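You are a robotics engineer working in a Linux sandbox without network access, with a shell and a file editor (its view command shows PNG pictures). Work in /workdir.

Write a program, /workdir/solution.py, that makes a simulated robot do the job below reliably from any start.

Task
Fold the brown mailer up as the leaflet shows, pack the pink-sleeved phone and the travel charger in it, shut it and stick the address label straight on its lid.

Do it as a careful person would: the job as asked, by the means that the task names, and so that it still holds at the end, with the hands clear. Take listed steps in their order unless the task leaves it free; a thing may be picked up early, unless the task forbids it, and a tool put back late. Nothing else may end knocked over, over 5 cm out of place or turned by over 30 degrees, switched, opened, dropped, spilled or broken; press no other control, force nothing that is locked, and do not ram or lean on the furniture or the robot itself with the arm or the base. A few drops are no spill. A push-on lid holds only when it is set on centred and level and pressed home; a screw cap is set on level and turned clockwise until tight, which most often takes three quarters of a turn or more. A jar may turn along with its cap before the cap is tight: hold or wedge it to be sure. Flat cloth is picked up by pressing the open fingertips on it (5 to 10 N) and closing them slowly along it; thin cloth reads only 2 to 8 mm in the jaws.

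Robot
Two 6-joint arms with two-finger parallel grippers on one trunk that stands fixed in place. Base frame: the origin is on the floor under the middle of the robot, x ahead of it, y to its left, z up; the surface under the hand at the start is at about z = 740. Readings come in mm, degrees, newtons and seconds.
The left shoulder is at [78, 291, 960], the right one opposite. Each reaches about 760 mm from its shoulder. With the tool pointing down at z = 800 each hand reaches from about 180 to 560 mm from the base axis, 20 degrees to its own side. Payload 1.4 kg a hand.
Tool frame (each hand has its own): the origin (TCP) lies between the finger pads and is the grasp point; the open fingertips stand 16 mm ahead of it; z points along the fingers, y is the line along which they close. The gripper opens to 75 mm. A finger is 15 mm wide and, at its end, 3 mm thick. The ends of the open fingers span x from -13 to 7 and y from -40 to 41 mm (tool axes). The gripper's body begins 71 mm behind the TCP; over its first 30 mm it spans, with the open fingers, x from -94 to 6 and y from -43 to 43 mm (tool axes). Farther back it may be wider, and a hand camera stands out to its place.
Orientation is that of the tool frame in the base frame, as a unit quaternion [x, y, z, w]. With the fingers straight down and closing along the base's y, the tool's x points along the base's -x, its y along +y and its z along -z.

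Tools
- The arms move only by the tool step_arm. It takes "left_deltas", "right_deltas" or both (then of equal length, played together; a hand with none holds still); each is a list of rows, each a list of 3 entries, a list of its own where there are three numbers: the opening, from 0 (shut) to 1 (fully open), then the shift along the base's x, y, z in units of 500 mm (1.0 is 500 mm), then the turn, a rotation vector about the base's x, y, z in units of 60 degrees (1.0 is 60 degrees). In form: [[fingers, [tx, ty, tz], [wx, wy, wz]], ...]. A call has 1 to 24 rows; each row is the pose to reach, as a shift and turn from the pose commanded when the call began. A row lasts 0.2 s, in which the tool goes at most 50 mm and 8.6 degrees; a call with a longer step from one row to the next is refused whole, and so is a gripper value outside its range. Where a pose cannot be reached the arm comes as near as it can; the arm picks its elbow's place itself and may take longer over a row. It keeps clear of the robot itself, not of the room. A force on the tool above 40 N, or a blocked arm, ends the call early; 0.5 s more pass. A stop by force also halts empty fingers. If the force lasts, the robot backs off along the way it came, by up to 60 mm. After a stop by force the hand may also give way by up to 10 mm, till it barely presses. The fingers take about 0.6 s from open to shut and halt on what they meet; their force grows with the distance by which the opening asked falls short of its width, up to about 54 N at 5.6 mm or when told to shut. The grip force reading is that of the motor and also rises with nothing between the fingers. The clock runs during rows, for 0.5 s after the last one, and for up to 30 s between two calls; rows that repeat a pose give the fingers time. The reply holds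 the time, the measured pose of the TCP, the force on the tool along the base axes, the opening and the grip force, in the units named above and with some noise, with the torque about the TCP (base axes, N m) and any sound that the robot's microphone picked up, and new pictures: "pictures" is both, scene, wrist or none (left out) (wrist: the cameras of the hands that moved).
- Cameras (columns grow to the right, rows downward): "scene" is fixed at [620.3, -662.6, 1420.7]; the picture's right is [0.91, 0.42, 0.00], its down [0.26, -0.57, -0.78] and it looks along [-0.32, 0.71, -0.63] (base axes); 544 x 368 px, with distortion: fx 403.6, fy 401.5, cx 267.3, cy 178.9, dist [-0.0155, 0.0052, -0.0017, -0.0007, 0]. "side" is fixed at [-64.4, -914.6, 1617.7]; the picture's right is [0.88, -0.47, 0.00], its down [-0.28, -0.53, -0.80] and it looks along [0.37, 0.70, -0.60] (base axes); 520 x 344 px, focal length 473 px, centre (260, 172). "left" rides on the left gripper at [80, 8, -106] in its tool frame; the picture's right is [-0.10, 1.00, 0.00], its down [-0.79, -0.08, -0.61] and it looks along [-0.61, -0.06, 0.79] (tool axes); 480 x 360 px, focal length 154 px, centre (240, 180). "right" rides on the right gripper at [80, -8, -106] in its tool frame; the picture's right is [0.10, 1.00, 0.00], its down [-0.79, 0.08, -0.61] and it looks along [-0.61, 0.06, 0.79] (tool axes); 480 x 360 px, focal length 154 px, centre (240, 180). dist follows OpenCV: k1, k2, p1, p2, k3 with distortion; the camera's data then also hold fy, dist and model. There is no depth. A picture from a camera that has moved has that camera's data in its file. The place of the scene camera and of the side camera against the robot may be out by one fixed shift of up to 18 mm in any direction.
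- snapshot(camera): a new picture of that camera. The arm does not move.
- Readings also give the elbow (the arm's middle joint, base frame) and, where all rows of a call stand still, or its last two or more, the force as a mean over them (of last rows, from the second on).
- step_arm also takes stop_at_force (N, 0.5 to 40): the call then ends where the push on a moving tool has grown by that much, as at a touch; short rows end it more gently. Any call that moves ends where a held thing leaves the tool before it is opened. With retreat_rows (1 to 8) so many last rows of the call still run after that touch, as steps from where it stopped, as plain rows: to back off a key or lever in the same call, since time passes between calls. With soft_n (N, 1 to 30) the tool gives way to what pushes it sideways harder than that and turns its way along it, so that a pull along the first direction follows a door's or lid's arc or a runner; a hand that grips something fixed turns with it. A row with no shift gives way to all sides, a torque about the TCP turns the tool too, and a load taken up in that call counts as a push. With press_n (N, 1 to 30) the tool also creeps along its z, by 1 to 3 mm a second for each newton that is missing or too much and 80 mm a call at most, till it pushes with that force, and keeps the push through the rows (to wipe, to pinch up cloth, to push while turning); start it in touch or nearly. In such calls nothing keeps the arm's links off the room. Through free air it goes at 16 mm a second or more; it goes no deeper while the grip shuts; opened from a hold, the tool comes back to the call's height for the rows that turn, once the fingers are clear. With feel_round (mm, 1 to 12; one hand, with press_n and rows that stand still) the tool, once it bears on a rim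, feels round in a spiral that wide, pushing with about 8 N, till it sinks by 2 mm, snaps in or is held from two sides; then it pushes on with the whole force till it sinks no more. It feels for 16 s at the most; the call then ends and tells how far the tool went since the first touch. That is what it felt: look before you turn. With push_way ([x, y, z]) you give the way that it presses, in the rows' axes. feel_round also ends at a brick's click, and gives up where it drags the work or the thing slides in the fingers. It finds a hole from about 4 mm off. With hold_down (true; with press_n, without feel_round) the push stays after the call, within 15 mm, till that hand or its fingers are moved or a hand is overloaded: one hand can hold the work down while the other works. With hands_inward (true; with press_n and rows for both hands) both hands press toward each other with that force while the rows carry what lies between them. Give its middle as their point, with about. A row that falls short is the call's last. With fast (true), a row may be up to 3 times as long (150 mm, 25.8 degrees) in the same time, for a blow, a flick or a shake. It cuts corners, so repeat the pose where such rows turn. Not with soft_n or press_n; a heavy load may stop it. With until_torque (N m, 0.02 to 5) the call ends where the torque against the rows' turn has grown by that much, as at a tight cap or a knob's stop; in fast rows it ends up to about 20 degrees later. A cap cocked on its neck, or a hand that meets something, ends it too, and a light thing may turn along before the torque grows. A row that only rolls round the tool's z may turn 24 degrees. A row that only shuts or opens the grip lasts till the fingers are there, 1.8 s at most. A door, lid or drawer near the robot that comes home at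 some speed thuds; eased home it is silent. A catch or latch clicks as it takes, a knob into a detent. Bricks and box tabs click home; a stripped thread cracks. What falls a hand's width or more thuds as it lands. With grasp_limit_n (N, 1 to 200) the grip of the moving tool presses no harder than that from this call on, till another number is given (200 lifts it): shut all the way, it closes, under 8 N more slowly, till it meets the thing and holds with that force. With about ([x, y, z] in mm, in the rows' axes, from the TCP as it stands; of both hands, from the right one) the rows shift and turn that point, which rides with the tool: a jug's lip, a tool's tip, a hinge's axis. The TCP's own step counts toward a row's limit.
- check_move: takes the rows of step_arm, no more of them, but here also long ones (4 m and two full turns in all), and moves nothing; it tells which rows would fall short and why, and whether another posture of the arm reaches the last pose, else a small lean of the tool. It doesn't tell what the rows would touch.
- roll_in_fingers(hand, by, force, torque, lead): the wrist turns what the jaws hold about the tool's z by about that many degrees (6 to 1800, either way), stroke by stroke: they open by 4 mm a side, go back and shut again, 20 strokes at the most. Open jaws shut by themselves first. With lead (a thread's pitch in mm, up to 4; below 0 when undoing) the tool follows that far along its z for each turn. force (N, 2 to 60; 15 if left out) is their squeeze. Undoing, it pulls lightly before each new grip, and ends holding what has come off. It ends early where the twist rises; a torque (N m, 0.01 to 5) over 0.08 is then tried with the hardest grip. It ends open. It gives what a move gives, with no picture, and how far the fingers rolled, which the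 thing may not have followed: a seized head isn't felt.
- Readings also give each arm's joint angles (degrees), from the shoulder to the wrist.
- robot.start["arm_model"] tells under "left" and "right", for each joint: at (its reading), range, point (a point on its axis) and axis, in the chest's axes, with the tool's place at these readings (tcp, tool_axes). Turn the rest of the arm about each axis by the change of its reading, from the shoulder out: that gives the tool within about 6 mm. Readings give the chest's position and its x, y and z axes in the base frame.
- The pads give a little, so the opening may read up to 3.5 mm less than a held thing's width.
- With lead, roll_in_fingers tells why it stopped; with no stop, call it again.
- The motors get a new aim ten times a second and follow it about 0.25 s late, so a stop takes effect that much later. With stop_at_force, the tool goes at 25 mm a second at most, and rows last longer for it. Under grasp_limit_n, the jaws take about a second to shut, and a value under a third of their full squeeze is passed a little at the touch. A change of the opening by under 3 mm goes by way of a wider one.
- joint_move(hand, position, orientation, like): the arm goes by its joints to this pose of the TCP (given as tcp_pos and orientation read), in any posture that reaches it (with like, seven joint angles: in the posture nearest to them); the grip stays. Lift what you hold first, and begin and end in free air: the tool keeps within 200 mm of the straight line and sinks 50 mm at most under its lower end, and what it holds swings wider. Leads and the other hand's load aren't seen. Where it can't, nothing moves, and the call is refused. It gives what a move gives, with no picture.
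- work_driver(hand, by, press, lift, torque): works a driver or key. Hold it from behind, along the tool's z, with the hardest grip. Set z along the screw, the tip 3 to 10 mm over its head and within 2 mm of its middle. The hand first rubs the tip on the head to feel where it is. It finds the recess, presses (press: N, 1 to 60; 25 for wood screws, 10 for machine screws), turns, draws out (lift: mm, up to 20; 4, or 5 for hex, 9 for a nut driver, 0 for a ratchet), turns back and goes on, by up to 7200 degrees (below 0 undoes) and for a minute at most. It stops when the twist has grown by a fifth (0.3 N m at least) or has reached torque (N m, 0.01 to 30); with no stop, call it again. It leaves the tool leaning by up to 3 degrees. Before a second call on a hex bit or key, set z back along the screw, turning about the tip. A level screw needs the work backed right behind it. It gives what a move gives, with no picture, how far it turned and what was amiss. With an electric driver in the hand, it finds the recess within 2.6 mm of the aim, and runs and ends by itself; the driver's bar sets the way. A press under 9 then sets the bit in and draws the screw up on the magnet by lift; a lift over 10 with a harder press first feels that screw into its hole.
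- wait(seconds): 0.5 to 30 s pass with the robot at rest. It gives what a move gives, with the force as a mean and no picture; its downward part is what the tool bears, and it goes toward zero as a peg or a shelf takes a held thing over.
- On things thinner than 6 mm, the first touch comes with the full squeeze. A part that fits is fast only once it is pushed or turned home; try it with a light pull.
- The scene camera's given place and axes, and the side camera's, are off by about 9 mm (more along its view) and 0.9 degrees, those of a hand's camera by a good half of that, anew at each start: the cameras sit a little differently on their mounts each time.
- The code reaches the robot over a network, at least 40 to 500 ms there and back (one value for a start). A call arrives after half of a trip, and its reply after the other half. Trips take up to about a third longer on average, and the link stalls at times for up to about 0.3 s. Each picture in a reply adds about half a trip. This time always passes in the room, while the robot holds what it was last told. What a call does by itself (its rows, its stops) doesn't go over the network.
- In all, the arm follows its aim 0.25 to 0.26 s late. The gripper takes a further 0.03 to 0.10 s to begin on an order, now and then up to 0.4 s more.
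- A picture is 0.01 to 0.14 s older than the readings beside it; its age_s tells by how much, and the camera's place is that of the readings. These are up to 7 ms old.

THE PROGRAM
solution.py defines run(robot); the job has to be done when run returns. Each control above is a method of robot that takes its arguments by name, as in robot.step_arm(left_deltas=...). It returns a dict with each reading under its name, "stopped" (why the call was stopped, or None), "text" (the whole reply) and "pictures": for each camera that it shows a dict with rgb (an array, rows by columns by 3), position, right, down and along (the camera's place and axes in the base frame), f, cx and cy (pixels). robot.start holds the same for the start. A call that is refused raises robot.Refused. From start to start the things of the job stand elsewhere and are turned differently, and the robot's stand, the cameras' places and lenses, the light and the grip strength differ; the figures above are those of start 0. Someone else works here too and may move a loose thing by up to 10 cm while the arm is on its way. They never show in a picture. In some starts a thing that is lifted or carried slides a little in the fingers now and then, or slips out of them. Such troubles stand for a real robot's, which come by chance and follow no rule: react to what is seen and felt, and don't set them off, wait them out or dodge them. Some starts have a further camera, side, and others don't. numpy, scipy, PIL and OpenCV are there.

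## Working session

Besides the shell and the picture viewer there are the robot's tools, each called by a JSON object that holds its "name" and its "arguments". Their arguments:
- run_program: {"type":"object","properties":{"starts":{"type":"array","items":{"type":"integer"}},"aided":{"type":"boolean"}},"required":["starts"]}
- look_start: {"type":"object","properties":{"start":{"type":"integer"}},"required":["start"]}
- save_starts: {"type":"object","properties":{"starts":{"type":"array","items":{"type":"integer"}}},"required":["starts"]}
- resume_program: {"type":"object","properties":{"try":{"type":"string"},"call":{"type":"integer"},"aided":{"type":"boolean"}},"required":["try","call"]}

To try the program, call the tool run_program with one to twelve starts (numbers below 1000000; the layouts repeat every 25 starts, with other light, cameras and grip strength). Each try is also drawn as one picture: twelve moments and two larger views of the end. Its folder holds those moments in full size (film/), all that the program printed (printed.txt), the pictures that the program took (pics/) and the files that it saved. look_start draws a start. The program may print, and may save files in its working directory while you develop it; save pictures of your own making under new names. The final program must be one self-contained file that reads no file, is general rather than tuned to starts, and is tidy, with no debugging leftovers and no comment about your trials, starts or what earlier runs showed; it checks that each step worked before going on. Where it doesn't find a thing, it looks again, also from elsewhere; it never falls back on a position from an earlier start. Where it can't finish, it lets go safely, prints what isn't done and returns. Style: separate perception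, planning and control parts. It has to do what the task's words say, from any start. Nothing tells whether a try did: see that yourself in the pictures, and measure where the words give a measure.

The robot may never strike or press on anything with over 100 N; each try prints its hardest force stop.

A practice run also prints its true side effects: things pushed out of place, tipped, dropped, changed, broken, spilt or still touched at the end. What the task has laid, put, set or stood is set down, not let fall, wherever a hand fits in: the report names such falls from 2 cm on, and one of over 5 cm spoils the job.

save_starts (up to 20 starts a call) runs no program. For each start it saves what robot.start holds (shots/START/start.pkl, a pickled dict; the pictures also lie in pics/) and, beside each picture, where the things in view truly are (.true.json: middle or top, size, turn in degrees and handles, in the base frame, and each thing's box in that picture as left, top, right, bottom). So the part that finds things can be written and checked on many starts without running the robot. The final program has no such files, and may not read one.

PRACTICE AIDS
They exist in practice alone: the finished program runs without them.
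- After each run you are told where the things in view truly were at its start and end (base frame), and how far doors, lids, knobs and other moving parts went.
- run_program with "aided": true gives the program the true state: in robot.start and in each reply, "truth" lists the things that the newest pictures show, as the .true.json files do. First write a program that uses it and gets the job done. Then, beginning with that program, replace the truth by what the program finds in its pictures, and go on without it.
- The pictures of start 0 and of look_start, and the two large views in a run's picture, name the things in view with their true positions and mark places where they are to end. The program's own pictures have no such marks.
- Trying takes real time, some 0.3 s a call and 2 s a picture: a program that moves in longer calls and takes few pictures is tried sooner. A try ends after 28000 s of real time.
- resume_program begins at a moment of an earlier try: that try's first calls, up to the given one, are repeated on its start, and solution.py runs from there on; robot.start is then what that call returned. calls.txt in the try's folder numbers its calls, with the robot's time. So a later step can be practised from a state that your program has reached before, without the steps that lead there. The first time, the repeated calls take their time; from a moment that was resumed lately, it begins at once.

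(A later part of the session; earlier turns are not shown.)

{"name": "resume_program", "arguments": {"try": "041_start2", "call": 50, "aided": true}}

```text
start 2: the program ran to its end; ended at 214 s after 47 calls; force stops 0; side effects: post box is still touched; picture: runs/042_start2/film.png
truly, at the start (base frame, mm): brown mailer middle [395.0, -31.0, 741.0], turned -90.0 degrees; pink-sleeved phone middle [289.0, 353.0, 748.0], turned 93.0 degrees; brown mailer inside top [399.0, -31.0, 743.0], turned -90.0 degrees; travel charger middle [466.0, 368.0, 749.0], turned -29.0 degrees; address label middle [326.0, -352.0, 815.0], turned -87.0 degrees; brown mailer front wall middle [310.0, -31.0, 741.0], turned to 0.0 degrees (shut 90.0, open 0.0); brown mailer right front ear middle [311.0, -151.0, 741.0], turned to -0.0 degrees (shut 90.0, open 0.0); brown mailer right outer wall middle [396.0, -159.0, 741.0], turned to -0.0 degrees (shut 90.0, open 0.0); brown mailer right wall top middle [396.0, -191.0, 741.0], turned to 0.0 degrees (shut 90.0, open 0.0); brown mailer left front ear middle [311.0, 88.0, 741.0], turned to -0.0 degrees (shut 90.0, open 0.0); brown mailer right inner wall middle [396.0, -223.0, 741.0], turned to 0.0 degrees (shut 90.0, open 0.0); brown mailer back wall middle [481.0, -31.0, 741.0], turned to -0.0 degrees (shut 90.0, open 0.0); brown mailer left inner wall middle [395.0, 161.0, 741.0], turned to 0.0 degrees (shut 90.0, open 0.0); brown mailer right back ear middle [480.0, -151.0, 741.0], turned to 0.0 degrees (shut 90.0, open 0.0); brown mailer left wall top middle [395.0, 129.0, 741.0], turned to 0.0 degrees (shut 90.0, open 0.0); brown mailer left outer wall middle [395.0, 96.0, 741.0], turned to -0.0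 degrees (shut 90.0, open 0.0)
truly, at the end (base frame, mm): brown mailer middle [400.0, -29.0, 741.0], turned -92.0 degrees; pink-sleeved phone middle [289.0, 353.0, 748.0], turned 93.0 degrees; brown mailer inside top [404.0, -29.0, 743.0], turned -92.0 degrees; travel charger middle [466.0, 368.0, 749.0], turned -29.0 degrees; address label middle [326.0, -352.0, 815.0], turned -87.0 degrees; brown mailer right outer wall middle [396.0, -157.0, 742.0], turned to 0.4 degrees (shut 90.0, open 0.0); brown mailer front wall middle [346.0, -28.0, 770.0], turned to 96.3 degrees (shut 90.0, open 0.0); brown mailer right back ear middle [480.0, -152.0, 742.0], turned to 1.0 degrees (shut 90.0, open 0.0); brown mailer left front ear middle [332.0, 85.0, 771.0], turned to -44.6 degrees (shut 90.0, open 0.0); brown mailer right wall top middle [395.0, -189.0, 742.0], turned to -0.0 degrees (shut 90.0, open 0.0); brown mailer right front ear middle [325.0, -140.0, 771.0], turned to -44.6 degrees (shut 90.0, open 0.0); brown mailer back wall middle [485.0, -32.0, 742.0], turned to 0.0 degrees (shut 90.0, open 0.0); brown mailer right inner wall middle [394.0, -221.0, 742.0], turned to -0.0 degrees (shut 90.0, open 0.0); brown mailer left outer wall middle [403.0, 98.0, 742.0], turned to 0.0 degrees (shut 90.0, open 0.0); brown mailer right lid wing middle [567.0, -143.0, 742.0], turned to 0.8 degrees (shut 90.0, open 0.0); brown mailer left wall top middle [404.0, 131.0, 742.0], turned to 1.0 degrees (shut 90.0, open 0.0)
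truly, parts that move: brown mailer front wall turns from 90 (shut) to 0 (open) degrees: 0 at the start, 0 to 161.2 on the way, 96.3 at the end; brown mailer right front ear turns from 90 (shut) to 0 (open) degrees: -0 at the start, -78.9 to -0 on the way, -44.6 at the end; brown mailer right outer wall turns from 90 (shut) to 0 (open) degrees: -0 at the start, -0 to 1.4 on the way, 0.4 at the end; brown mailer right wall top turns from 90 (shut) to 0 (open) degrees: 0 at the start, 0 to 0 on the way, -0 at the end; brown mailer left front ear turns from 90 (shut) to 0 (open) degrees: -0 at the start, -78.9 to 50.5 on the way, -44.6 at the end; brown mailer right inner wall turns from 90 (shut) to 0 (open) degrees: 0 at the start, 0 to 0 on the way, -0 at the end; brown mailer back wall turns from 90 (shut) to 0 (open) degrees: -0 at the start, -0 to 0.1 on the way, 0 at the end; brown mailer left inner wall turns from 90 (shut) to 0 (open) degrees: 0 at the start, 0 to 0 on the way, -0 at the end
-45.8 -89.6 36. ] e[-2.8 0.6 -2.6] F[-0.7 -1.5 2.1] g0 | fw=68 lfe=11
max l[-41.2 -31.5 45.4] e[-1.9 -4.9 -0.2] F[0.3 4.3 -3.6] g0 | 399,-29,743 -92 t1 fw=118 lwt=3 low=-4
waited l[-41.2 -31.5 45.4] e[-1.9 -4.9 -0.2] F[0.3 4.3 -3.6] g0 | 399,-29,741 -92 t0 lfe=2 lwt=1 low=-0
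rest l[-45.3 -92.2 36.2] e[-2.3 -2. -2.5] F[0.8 0.8 -1.4] g0 | fw=68 lfe=11
CP r 75
round 86/80 ff 3.5 lag -5 l[-40.8 -66.6 55.3] e[2.9 4.3 4.2] F[0.1 0.9 -0.1] g0 | fw=77
round 106/104 ff 3.0 lag -2 l[-43.8 -47.7 53. ] e[-1. 1.6 -0.2] F[-0.8 0.9 1.1] g0 | fw=96
round 118/118 ff 2.8 lag 0 l[-42.2 -36.9 51. ] e[-0.2 -0.3 0.3] F[-0. 2.5 -1.3] g0 | 399,-29,742 -92 t0 fw=109 low=-2
round 127/130 ff 2.8 lag 3 l[-39.7 -28.5 48. ] e[1.4 -2.6 1.6] F[-0.3 2.9 -2.2] g0 | 399,-29,743 -92 t1 fw=119 lwt=3 low=-4
round 138/139 ff 3.0 lag 1 l[-39.9 -20.3 41.3] e[0.5 -2.1 -0.8] F[-0.8 1.6 -1.7] g0 | 399,-29,741 -92 t0 fw=129 lfe=1 lwt=1 low=-0
round 145/150 ff 3.1 lag 4 l[-39.7 -15.2 36.3] e[0.3 -6.1 1.1] F[1.3 4.5 -5.8] g0 | fw=137 rfe=-5 lfe=-4
round 150/157 ff 3.5 lag 6 l[-39.7 -11.7 32.9] e[0.5 -7.8 3.1] F[2.7 6.3 -9.7] g0 | fw=142 rfe=-15 lfe=-16
round 153/162 ff 4.1 lag 7 l[-39.3 -9.5 29.7] e[1.1 -8.8 4.3] F[ 3.4 7.3 -11.7] g0 | fw=147 rfe=-28 lfe=-28
round 156/165 ff 5.0 lag 7 l[-39.1 -7.5 27.6] e[1.5 -8.6 5. ] F[ 3.4 7.4 -12.9] g0 | fw=150 rfe=-39 lfe=-40
round 162/168 ff 6.2 lag 4 l[-38.4 -4.2 22.4] e[2.5 -6.8 2.7] F[ 1.6 5. -10.3] g0 | fw=158 rfe=-66 lfe=-66
round 164/168 ff 7.1 lag 3 l[-38. -3.3 21.5] e[2.9 -5.9 1.8] F[ 1.1 4.4 -10.1] g0 | fw=160 rfe=-73 lfe=-73
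round 164/168 ff 7.8 lag 3 l[-37.8 -3.2 21.4] e[3. -5.8 1.7] F[ 0.9 4.4 -10.4] g0 | 
round 164/168 ff 8.6 lag 3 l[-37.7 -2.7 21.3] e[3.1 -5.3 1.6] F[ 0.7 4.2 -10.9] g0 | rfe=-75 lfe=-75
round 164/168 ff 9.5 lag 3 l[-37.4 -2.6 21.4] e[3.4 -5.2 1.7] F[ 0.2 4. -10.8] g0 | 
round 164/168 ff 10.4 lag 3 l[-37. -2.5 21.3] e[3.8 -5. 1.6] F[ 0.1 4. -11.6] g0 | 400,-29,741 -92 t0 
round 164/168 ff 11.4 lag 3 l[-36.9 -2.3 21.2] e[3.9 -4.9 1.5] F[ 0.2 4.3 -12.5] g0 | rfe=-77 lfe=-77
round 164/168 ff 12.6 lag 2 l[-36.6 -2. 21.2] e[4.2 -4.6 1.5] F[-0. 4.2 -13.3] g0 | 
round 164/168 ff 13.8 lag 3 l[-36.2 -1.8 21.5] e[4.6 -4.3 1.8] F[-0.6 3.8 -14.1] g0 | 
round 164/168 ff 15.2 lag 3 l[-36.4 -1.9 21.4] e[4.4 -4.4 1.7] F[-0.2 4.5 -15.8] g0 | fw=161 rfe=-79 lfe=-79
round 164/168 ff 16.8 lag 3 l[-36.4 -2.1 21.5] e[4.4 -4.7 1.8] F[-0.3 4.7 -17.2] g0 | 
rest l[-45.7 -72.2 52.6] e[-2. -0.9 1.7] F[1.3 1.6 -2.9] g0 | fw=96 rfe=-45 lfe=-45
calls 97 real 102
```

```bash
cd /workdir; cut -c1-150 runs/042_start2/printed.txt | head -19 | sed 's/e\[.*g0//'
```

```text
round 33/31 ff 4.3 lag -1 l[-44.2 -104.8 21.9]  | 395,-31,741 -90 t0 fw=36 lfe=11
round 51/51 ff 4.1 lag -0 l[-43.3 -92.6 35.7]  | fw=54
round 43/40 ff 5.0 lag -3 l[-40.8 -94.9 23.4]  | 396,-31,741 -90 t0 fw=48
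round 65/61 ff 4.6 lag -4 l[-42.3 -77.9 36.1]  | fw=68
round 78/83 ff 4.2 lag 3 l[-44.1 -69.8 40.7]  | 398,-30,741 -91 t0 fw=75
round 90/96 ff 4.7 lag 3 l[-45.5 -60.5 44. ]  | fw=85
round 104/108 ff 5.4 lag 1 l[-45.7 -49.3 45.9]  | fw=98
round 112/116 ff 5.9 lag 2 l[-45.1 -43.2 45.6]  | 398,-30,742 -91 t0 fw=105
round 122/124 ff 6.5 lag 0 l[-44.3 -34.7 44.3]  | 398,-30,743 -91 t1 fw=115 lwt=2 low=-3
round 132/132 ff 6.8 lag -2 l[-45.2 -27.2 39.5]  | 399,-30,741 -92 t0 fw=125 lfe=1 low=-0
rest l[-41.4 -81.2 34.3]  | fw=66 lfe=11
max l[-40.9 -30.7 43.2]  | fw=119 lfe=2 lwt=1
rest l[-46. -91. 36.9]  | fw=67 lfe=11
max l[-40.7 -24.9 45.2]  | 399,-29,741 -92 t0 fw=123 lfe=2
rest l[-45.8 -89.6 36. ]  | fw=68 lfe=11
max l[-41.2 -31.5 45.4]  | 399,-29,743 -92 t1 fw=118 lwt=3 low=-4
waited l[-41.2 -31.5 45.4]  | 399,-29,741 -92 t0 lfe=2 lwt=1 low=-0
rest l[-45.3 -92.2 36.2]  | fw=68 lfe=11
CP r 75
```

```bash
cd /workdir && ls && wc -l src/*.py
```

```text
cal.pkl
clear.py
col.py
dims.py
dv.py
geo.py
guard.py
hull.py
lay.py
mk.py
mont.py
pics
poses.pkl
rect.py
runs
shots
show_true.py
solution.py
sr.py
src
start0
summ.py
t1.py
t2.py
t3.py
t4.py
t5.py
t6.py
t7.py
v
   90 src/00_head.py
   90 src/10_model.py
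  213 src/20_see.py
  273 src/30_arm.py
   62 src/40_plan.py
  141 src/50_job.py
   68 src/ctl0.py
   56 src/dev.py
   13 src/e1.py
   17 src/e2.py
   16 src/e3.py
   17 src/e4.py
   25 src/e5.py
   21 src/e6.py
   16 src/x1.py
   21 src/x10.py
   15 src/x11.py
   24 src/x12.py
   15 src/x13.py
   15 src/x2.py
   12 src/x3.py
   17 src/x4.py
   19 src/x5.py
    9 src/x6.py
   20 src/x7.py
   21 src/x8.py
   19 src/x9.py
 1325 total
```

```bash
cd /workdir && cat src/00_head.py src/10_model.py src/20_see.py
```

```text
"""Fold a roll-end mailer, pack a phone and a charger in it, shut it and label it.

Parts: geometry, the mailer's model, perception, arm control, planning, the job's steps.
Units are mm and degrees. Poses are 4x4 matrices. The mailer's own frame has its origin on the
table under the middle of the base, u toward its right side wall, v toward the lid, z up.
"""
from collections import namedtuple

import cv2
import numpy as np
from scipy.optimize import least_squares
from scipy.spatial.transform import Rotation

# ============================================================================ geometry

TABLE_Z = 740.0
HANDS = ("left", "right")
SIDE_HAND = {-1: "left", 1: "right"}


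def sind(a):
    return np.sin(np.radians(a))


def cosd(a):
    return np.cos(np.radians(a))


def wrap(angle, period=360.0):
    return (angle + period / 2) % period - period / 2


def unit(v):
    v = np.asarray(v, float)
    return v / np.maximum(np.linalg.norm(v, axis=-1, keepdims=True), 1e-12)


def turn(vector):
    """Pose that turns by a rotation vector."""
    pose = np.eye(4)
    pose[:3, :3] = cv2.Rodrigues(np.radians(np.asarray(vector, float)))[0]
    return pose


def turn_of(pose):
    return np.degrees(cv2.Rodrigues(np.ascontiguousarray(pose[:3, :3]))[0][:, 0])


def rx(a):
    return turn((a, 0, 0))


def ry(a):
    return turn((0, a, 0))


def rz(a):
    return turn((0, 0, a))


def shift(x, y, z):
    pose = np.eye(4)
    pose[:3, 3] = x, y, z
    return pose


def inv(pose):
    out = np.eye(4)
    out[:3, :3] = pose[:3, :3].T
    out[:3, 3] = -pose[:3, :3].T @ pose[:3, 3]
    return out


def apply(pose, points):
    return np.asarray(points, float) @ pose[:3, :3].T + pose[:3, 3]


def on_table(x, y, yaw):
    return shift(x, y, TABLE_Z) @ rz(yaw)


def yaw_of(pose):
    return np.degrees(np.arctan2(pose[1, 0], pose[0, 0]))


def nudge(error, about):
    """Pose change made of a shift error[:3] and a turn error[3:] about a point."""
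    return shift(*(about + error[:3])) @ turn(error[3:]) @ shift(*-about)


# ============================================================================ the mailer's model

CARD = 3.0
HALF_U, HALF_V = 98.2, 56.5
WALL, WALL_TOP, INNER = 58.1, 6.8, 56.5
EAR_U, WING_U = 94.8, 87.0
LID, TUCK = 109.6, 53.0


class Panel:
    """One panel. In its frame x runs along its crease, y away from it, z out of its inner face."""

    def __init__(self, parent, origin, direction, outline, holes=()):
        self.parent = parent
        self.mount = shift(*origin, 0) @ rz(direction)
        outline = np.array(outline, float)
        if cv2.contourArea(outline.astype(np.float32), True) < 0:
            outline = outline[::-1]
        self.outline = np.c_[outline, np.zeros(len(outline))]
        self.holes = [np.c_[h, np.zeros(len(h))] for h in holes]
        points, normals = [], []
        for ring in [self.outline] + self.holes:
            for a, b in zip(ring, np.roll(ring, -1, axis=0)):
                count = int(np.linalg.norm(b - a) / 5)
                for k in range(count):
                    points.append(a + (b - a) * (k + 1) / (count + 1))
                    normals.append(unit((b[1] - a[1], a[0] - b[0], 0)))
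        self.points, self.normals = np.array(points), np.array(normals)


def mirrored(half):
    return list(half) + [(-x, y) for x, y in half[::-1]]


def build_panels():
    ear = [(3, 0), (4, 49), (7, 52), (39, 52), (54, 28), (56, 0)]
    wing = [(3.5, 0), (8, 12), (17, 24), (31, 36), (50, 48), (86, 48), (103.5, 0)]
    inner = [(55, 0), (51, INNER), (41, INNER), (39, INNER + 2.5), (21, INNER + 2.5), (19, INNER)]
    notch = [(11, WALL), (9.5, WALL - 5.5), (5.5, WALL - 9.5), (0.1, WALL - 11)]
    tuck = [(82, 0), (82, 33), (79.3, 43), (72, 50.3), (62, TUCK)]
    slots = [[(u - 2.3, v - 12), (u - 2.3, v + 12), (u + 2.3, v + 12), (u + 2.3, v - 12)]
             for u in (-91.4, 91.4) for v in (-30, 30)]
    panels = {
        "base": Panel(None, (0, 0), 0, mirrored([(HALF_U, -HALF_V), (HALF_U, HALF_V)]), slots),
        "front": Panel("base", (0, -HALF_V), 180, mirrored([(EAR_U, 0), (EAR_U, WALL)] + notch)),
        "back": Panel("base", (0, HALF_V), 0, mirrored([(EAR_U, 0), (EAR_U, WALL)])),
        "lid": Panel("back", (0, WALL), 0, mirrored([(WING_U, 0), (WING_U, LID)])),
        "tuck": Panel("lid", (0, LID), 0, mirrored(tuck)),
    }
    for side in (-1, 1):
        def flap(parent, along, reach, outline):
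            return Panel(parent, (along * reach, 0), -90 * along, [(-along * x, y) for x, y in outline])
        panels["front_ear", side] = flap("front", -side, EAR_U, ear)
        panels["back_ear", side] = flap("back", side, EAR_U, ear)
        panels["wing", side] = flap("lid", side, WING_U, wing)
        panels["outer", side] = Panel("base", (side * HALF_U, 0), -90 * side, mirrored([(58, 0), (58, WALL)]))
        panels["top", side] = Panel(("outer", side), (0, WALL), 0, mirrored([(55, 0), (55, WALL_TOP)]))
        panels["inner", side] = Panel(("top", side), (0, WALL_TOP), 0, mirrored(inner))
    return panels


PANELS = build_panels()


class Mailer:
    """Where the mailer lies (x, y, yaw) and how far each crease is folded."""

    def __init__(self, place, folds=None):
        self.place = np.array(place, float)
        self.folds = {name: 0.0 for name in PANELS if name != "base"}
        self.folds.update(folds or {})

    def copy(self):
        return Mailer(self.place, self.folds)

    @property
    def pose(self):
        return on_table(*self.place)

    def frames(self, base=None):
        """Pose of each panel, with the mailer's own frame at `base`."""
        frames = {"base": (self.pose if base is None else base) @ shift(0, 0, CARD / 2)}
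        for name, angle in self.folds.items():
            frames[name] = frames[PANELS[name].parent] @ PANELS[name].mount @ rx(angle)
        return frames

    def outlines(self):
        return [apply(frame, PANELS[name].outline) for name, frame in self.frames().items()]


# ============================================================================ perception

MAT_TINT = np.array([-0.52, -0.16])     # log(R/G), log(B/G) once grey is neutral
CARD_TINT = np.array([0.17, -0.26])
SEEN_FINGERTIPS = np.array([[6.9, -39.2, 16.0], [6.9, 39.2, 16.0]])    # open gripper, tool frame


class View:
    """One picture with its camera's pose, and how much each pixel looks like card or mat."""

    def __init__(self, name, picture):
        self.name = name
        self.rgb = np.ascontiguousarray(picture["rgb"])
        self.height, self.width = self.rgb.shape[:2]
        self.focal = np.array([picture["f"], picture.get("fy", picture["f"])], float)
        self.centre = np.array([picture["cx"], picture["cy"]], float) - 0.5
        self.dist = np.array(picture.get("dist", np.zeros(5)), float)
        self.pose = shift(*picture["position"])
        axes = np.column_stack([picture["right"], picture["down"], picture["along"]])
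        self.pose[:3, :3] = Rotation.from_matrix(axes).as_matrix()
        self.pivot = self.pose[:3, 3].copy()
        self.slack = np.array([12.0] * 3 + [0.9] * 3)
        self._classify()

    def _classify(self):
        smooth = cv2.GaussianBlur(self.rgb.astype(np.float32), (0, 0), 0.7) + 2
        tint = np.log(smooth[..., [0, 2]] / smooth[..., 1:2])
        green = (tint[..., 0] < -0.4) & (np.abs(tint[..., 1] + 0.15) < 0.2) & (smooth[..., 1] > 45)
        seen = green.sum() > 1500
        self.tint = tint - (np.median(tint[green], axis=0) - MAT_TINT if seen else (-0.05, 0.0))
        self.light = smooth[..., 1] / (np.percentile(smooth[..., 1][green], 70) if seen else 125.0)
        self.red = self.rgb[..., 0].astype(np.float32)
        off_card = np.linalg.norm(self.tint - CARD_TINT, axis=-1)
        self.card = np.clip((0.24 - off_card) / 0.12, 0, 1).astype(np.float32)
        self.mat = np.clip((-0.17 - self.tint[..., 0]) / 0.16, 0, 1).astype(np.float32)
        self.grey = np.linalg.norm(self.tint, axis=-1) < 0.13
        self.backdrop = np.maximum(self.mat, self.grey & (self.light > 0.75)).astype(np.float32)

    def pixels(self, local):
        xy = local[..., :2] / np.maximum(local[..., 2:], 1e-3)
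        if self.dist.any():
            k1, k2, p1, p2, k3 = self.dist
            x, y = np.moveaxis(np.clip(xy, -1.5, 1.5), -1, 0)
            r2 = x * x + y * y
            gain = 1 + r2 * (k1 + r2 * (k2 + r2 * k3))
            xy = np.stack([x * gain + 2 * p1 * x * y + p2 * (r2 + 2 * x * x),
                           y * gain + p1 * (r2 + 2 * y * y) + 2 * p2 * x * y], -1)
        return xy * self.focal + self.centre

    def project(self, points, pose=None):
        return self.pixels(apply(inv(self.pose if pose is None else pose), points))

    def sees(self, points, margin=2):
        local = apply(inv(self.pose), points)
        px = self.pixels(local)
        return (local[..., 2] > 10) & (px >= margin).all(-1) & (px < np.array([self.width, self.height]) - margin - 1).all(-1)

    def onto_plane(self, pixels, z):
        """Where the rays through these pixels meet the level plane at height z."""
        matrix = np.array([[self.focal[0], 0, self.centre[0]], [0, self.focal[1], self.centre[1]], [0, 0, 1]])
        xy = cv2.undistortPoints(np.asarray(pixels, float).reshape(-1, 1, 2), matrix, self.dist)[:, 0]
        rays = np.c_[xy, np.ones(len(xy))] @ self.pose[:3, :3].T
        return self.pose[:3, 3] + rays * ((z - self.pose[2, 3]) / np.minimum(rays[:, 2:], -1e-3))

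    def sample(self, image, pixels):
        pixels = np.clip(pixels, -1e4, 1e4).astype(np.float32)
        grid = pixels if pixels.ndim == 3 else pixels[None]
        values = cv2.remap(image.astype(np.float32), grid[..., 0], grid[..., 1], cv2.INTER_LINEAR)
        return values if pixels.ndim == 3 else values[0]

    def fill(self, mask, polygon, value=1):
        """Paint a polygon given in space, cut off at the camera."""
        local = apply(inv(self.pose), polygon)
        kept = []
        for a, b in zip(local, np.roll(local, -1, axis=0)):
            if a[2] > 8:
                kept.append(a)
            if (a[2] > 8) != (b[2] > 8):
                kept.append(a + (b - a) * (8 - a[2]) / (b[2] - a[2]))
        if len(kept) > 2:
            cv2.fillPoly(mask, [np.round(self.pixels(np.array(kept)) * 16).astype(np.int32)], value, shift=4)

    def cover(self, mailer):
        """Mask of the pixels where the model puts card."""
        mask = np.zeros((self.height, self.width), np.uint8)
        for name, frame in mailer.frames().items():
            self.fill(mask, apply(frame, PANELS[name].outline))
            for hole in PANELS[name].holes:
                self.fill(mask, apply(frame, hole), 0)
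        return mask


class Contour:
    """Points of the model's silhouette in one view, matched to the picture's edges."""

    def __init__(self, view, mailer, reach):
        self.view = view
        cover = view.cover(mailer)
        self.parts, pixels, normals = [], [], []
        for name, frame in mailer.frames().items():
            panel = PANELS[name]
            points = apply(frame, panel.points)
            outward = panel.normals @ frame[:3, :3].T
            px = view.project(points)
            tangent = unit(view.project(points + np.cross(frame[:3, 2], outward)) - px)
            normal = tangent[:, ::-1] * (1, -1)
            normal *= np.sign(np.sum(normal * (view.project(points + outward) - px), -1, keepdims=True))
            keep = view.sees(points) & (view.sample(cover, px + 1.8 * normal) < 0.3)
            to_camera = unit(view.pose[:3, 3] - points)
            facing = to_camera @ frame[:3, 2]
            lit_rim = (np.sum(to_camera * outward, -1) > 0) & (outward[:, 2] > 0.5)
            local = panel.points + np.outer(np.sign(facing) * np.where(lit_rim, -1, 1), (0, 0, CARD / 2))
            self.parts.append((name, local[keep]))
            pixels.append(view.project(apply(frame, local[keep])))
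            normals.append(normal[keep])
        self.normals = np.vstack(normals)
        self.edges, self.found = self._search(np.vstack(pixels), reach)

    def _search(self, pixels, reach):
        view, count = self.view, len(pixels)
        if count == 0:
            return pixels, np.zeros(0, bool)
        steps = np.arange(-reach - 4, reach + 5)
        line = pixels[:, None] + steps[None, :, None] * self.normals[:, None]
        card, back = view.sample(view.card, line), view.sample(view.backdrop, line)
        score = (card[:, 1:-7] + card[:, 2:-6]) / 2 * np.maximum(back[:, 6:-2], back[:, 8:])
        steps = steps[4:-4]
        best = np.argmax(score * (1 - 0.4 * np.abs(steps) / reach), axis=1)
        found = score[np.arange(count), best] > 0.55
        fine = steps[best][:, None] + np.arange(-3, 3.01, 0.25)
        red = view.sample(view.red, pixels[:, None] + fine[..., None] * self.normals[:, None])
        drop = np.abs(red[:, 4:] - red[:, :-4])
        weight = np.maximum(drop - 0.7 * drop.max(1, keepdims=True), 0) + 1e-6
        offset = np.sum(weight * fine[:, 2:-2], 1) / weight.sum(1)
        return pixels + offset[:, None] * self.normals, found

    def points(self, frames):
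        return np.vstack([apply(frames[name], local) for name, local in self.parts])

    def gaps(self, frames, pose):
        """Distance in pixels from each matched model point to its edge."""
        return np.sum((self.view.project(self.points(frames), pose) - self.edges) * self.normals, -1)[self.found]


class Fit:
    """Adjusts the mailer's place, its folds and the cameras' poses till the model lies on the pictures.

    place_slack, fold_slack and each view's slack are the expected errors of the starting values.
    """

    def __init__(self, views, mailer, place_slack=(5, 5, 2), fold_slack=None, reaches=(20, 12, 7, 4, 3)):
        self.views, self.start = views, mailer
        self.names = list(fold_slack or {})
        self.poses = [view.pose for view in views]
        self.slack = np.concatenate([place_slack, [fold_slack[n] for n in self.names]] + [v.slack for v in views])
        self.slack = np.maximum(self.slack, 1e-3)
        state = np.zeros(len(self.slack))
        for reach in reaches:
            self._adopt(state)
            self.contours = [Contour(view, self.mailer, reach) for view in views]
            state = self._improve(state, max(0.6, reach / 5))
        self._adopt(state)
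        gaps = self._gaps(state)
        self.inliers = int(np.sum(np.abs(gaps) < 1.5))
        self.share = self.inliers / max(len(gaps), 1)
        self.fold_doubt = dict(zip(self.names, self.doubt[3:]))

    def _unpack(self, state):
        mailer = self.start.copy()
        mailer.place += state[:3]
        for name, change in zip(self.names, state[3:]):
            mailer.folds[name] += change
        errors = state[3 + len(self.names):].reshape(-1, 6)
        return mailer, [nudge(e, v.pivot) @ pose for e, v, pose in zip(errors, self.views, self.poses)]

    def _adopt(self, state):
        self.mailer, poses = self._unpack(state)
        for view, pose in zip(self.views, poses):
            view.pose = pose

    def _gaps(self, state):
        mailer, poses = self._unpack(state)
        frames = mailer.frames()
        return np.concatenate([c.gaps(frames, pose) for c, pose in zip(self.contours, poses)])

    def _improve(self, state, scale):
        gaps = self._gaps(state)
        slope = np.column_stack([(self._gaps(state + step) - gaps) / 0.05 for step in 0.05 * np.eye(len(state))])
        change = np.zeros(len(state))
        for width in scale * np.array([4, 3, 2, 1.5, 1, 1]):
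            weight = 1 / (1 + ((gaps + slope @ change) / width) ** 2) ** 2 / (2.5 * scale) ** 2
            hessian = slope.T @ (slope * weight[:, None]) + np.diag(self.slack ** -2)
            change = -np.linalg.solve(hessian, slope.T @ (weight * gaps) + state / self.slack ** 2)
        self.covariance = np.linalg.inv(hessian)
        self.doubt = np.sqrt(np.diag(self.covariance))
        return state + change




def find_fingertips(views):
    """Pixels of both open fingertips: the dark spikes that stay put while the scene behind changes."""
    top, left, zoom = 120, 170, 6
    grey = np.median([view.rgb[top:top + 80, left:left + 140].mean(-1) for view in views], axis=0)
    large = cv2.resize(grey.astype(np.float32), None, fx=zoom, fy=zoom, interpolation=cv2.INTER_CUBIC)
    dark = large < (np.percentile(grey[55:], 8) + np.median(grey[:25])) / 2
    labels = cv2.connectedComponents(dark.astype(np.uint8))[1]
    tips = []
    for half in np.split(labels[-1], 2):
        rows, columns = np.nonzero(labels == np.bincount(half[half > 0], minlength=1).argmax())
        end = rows < rows.min() + 1.5 * zoom
        tips.append(((columns[end].mean() + 0.5) / zoom - 0.5 + left, rows.min() / zoom - 0.5 + top))
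    return np.array(tips)
```

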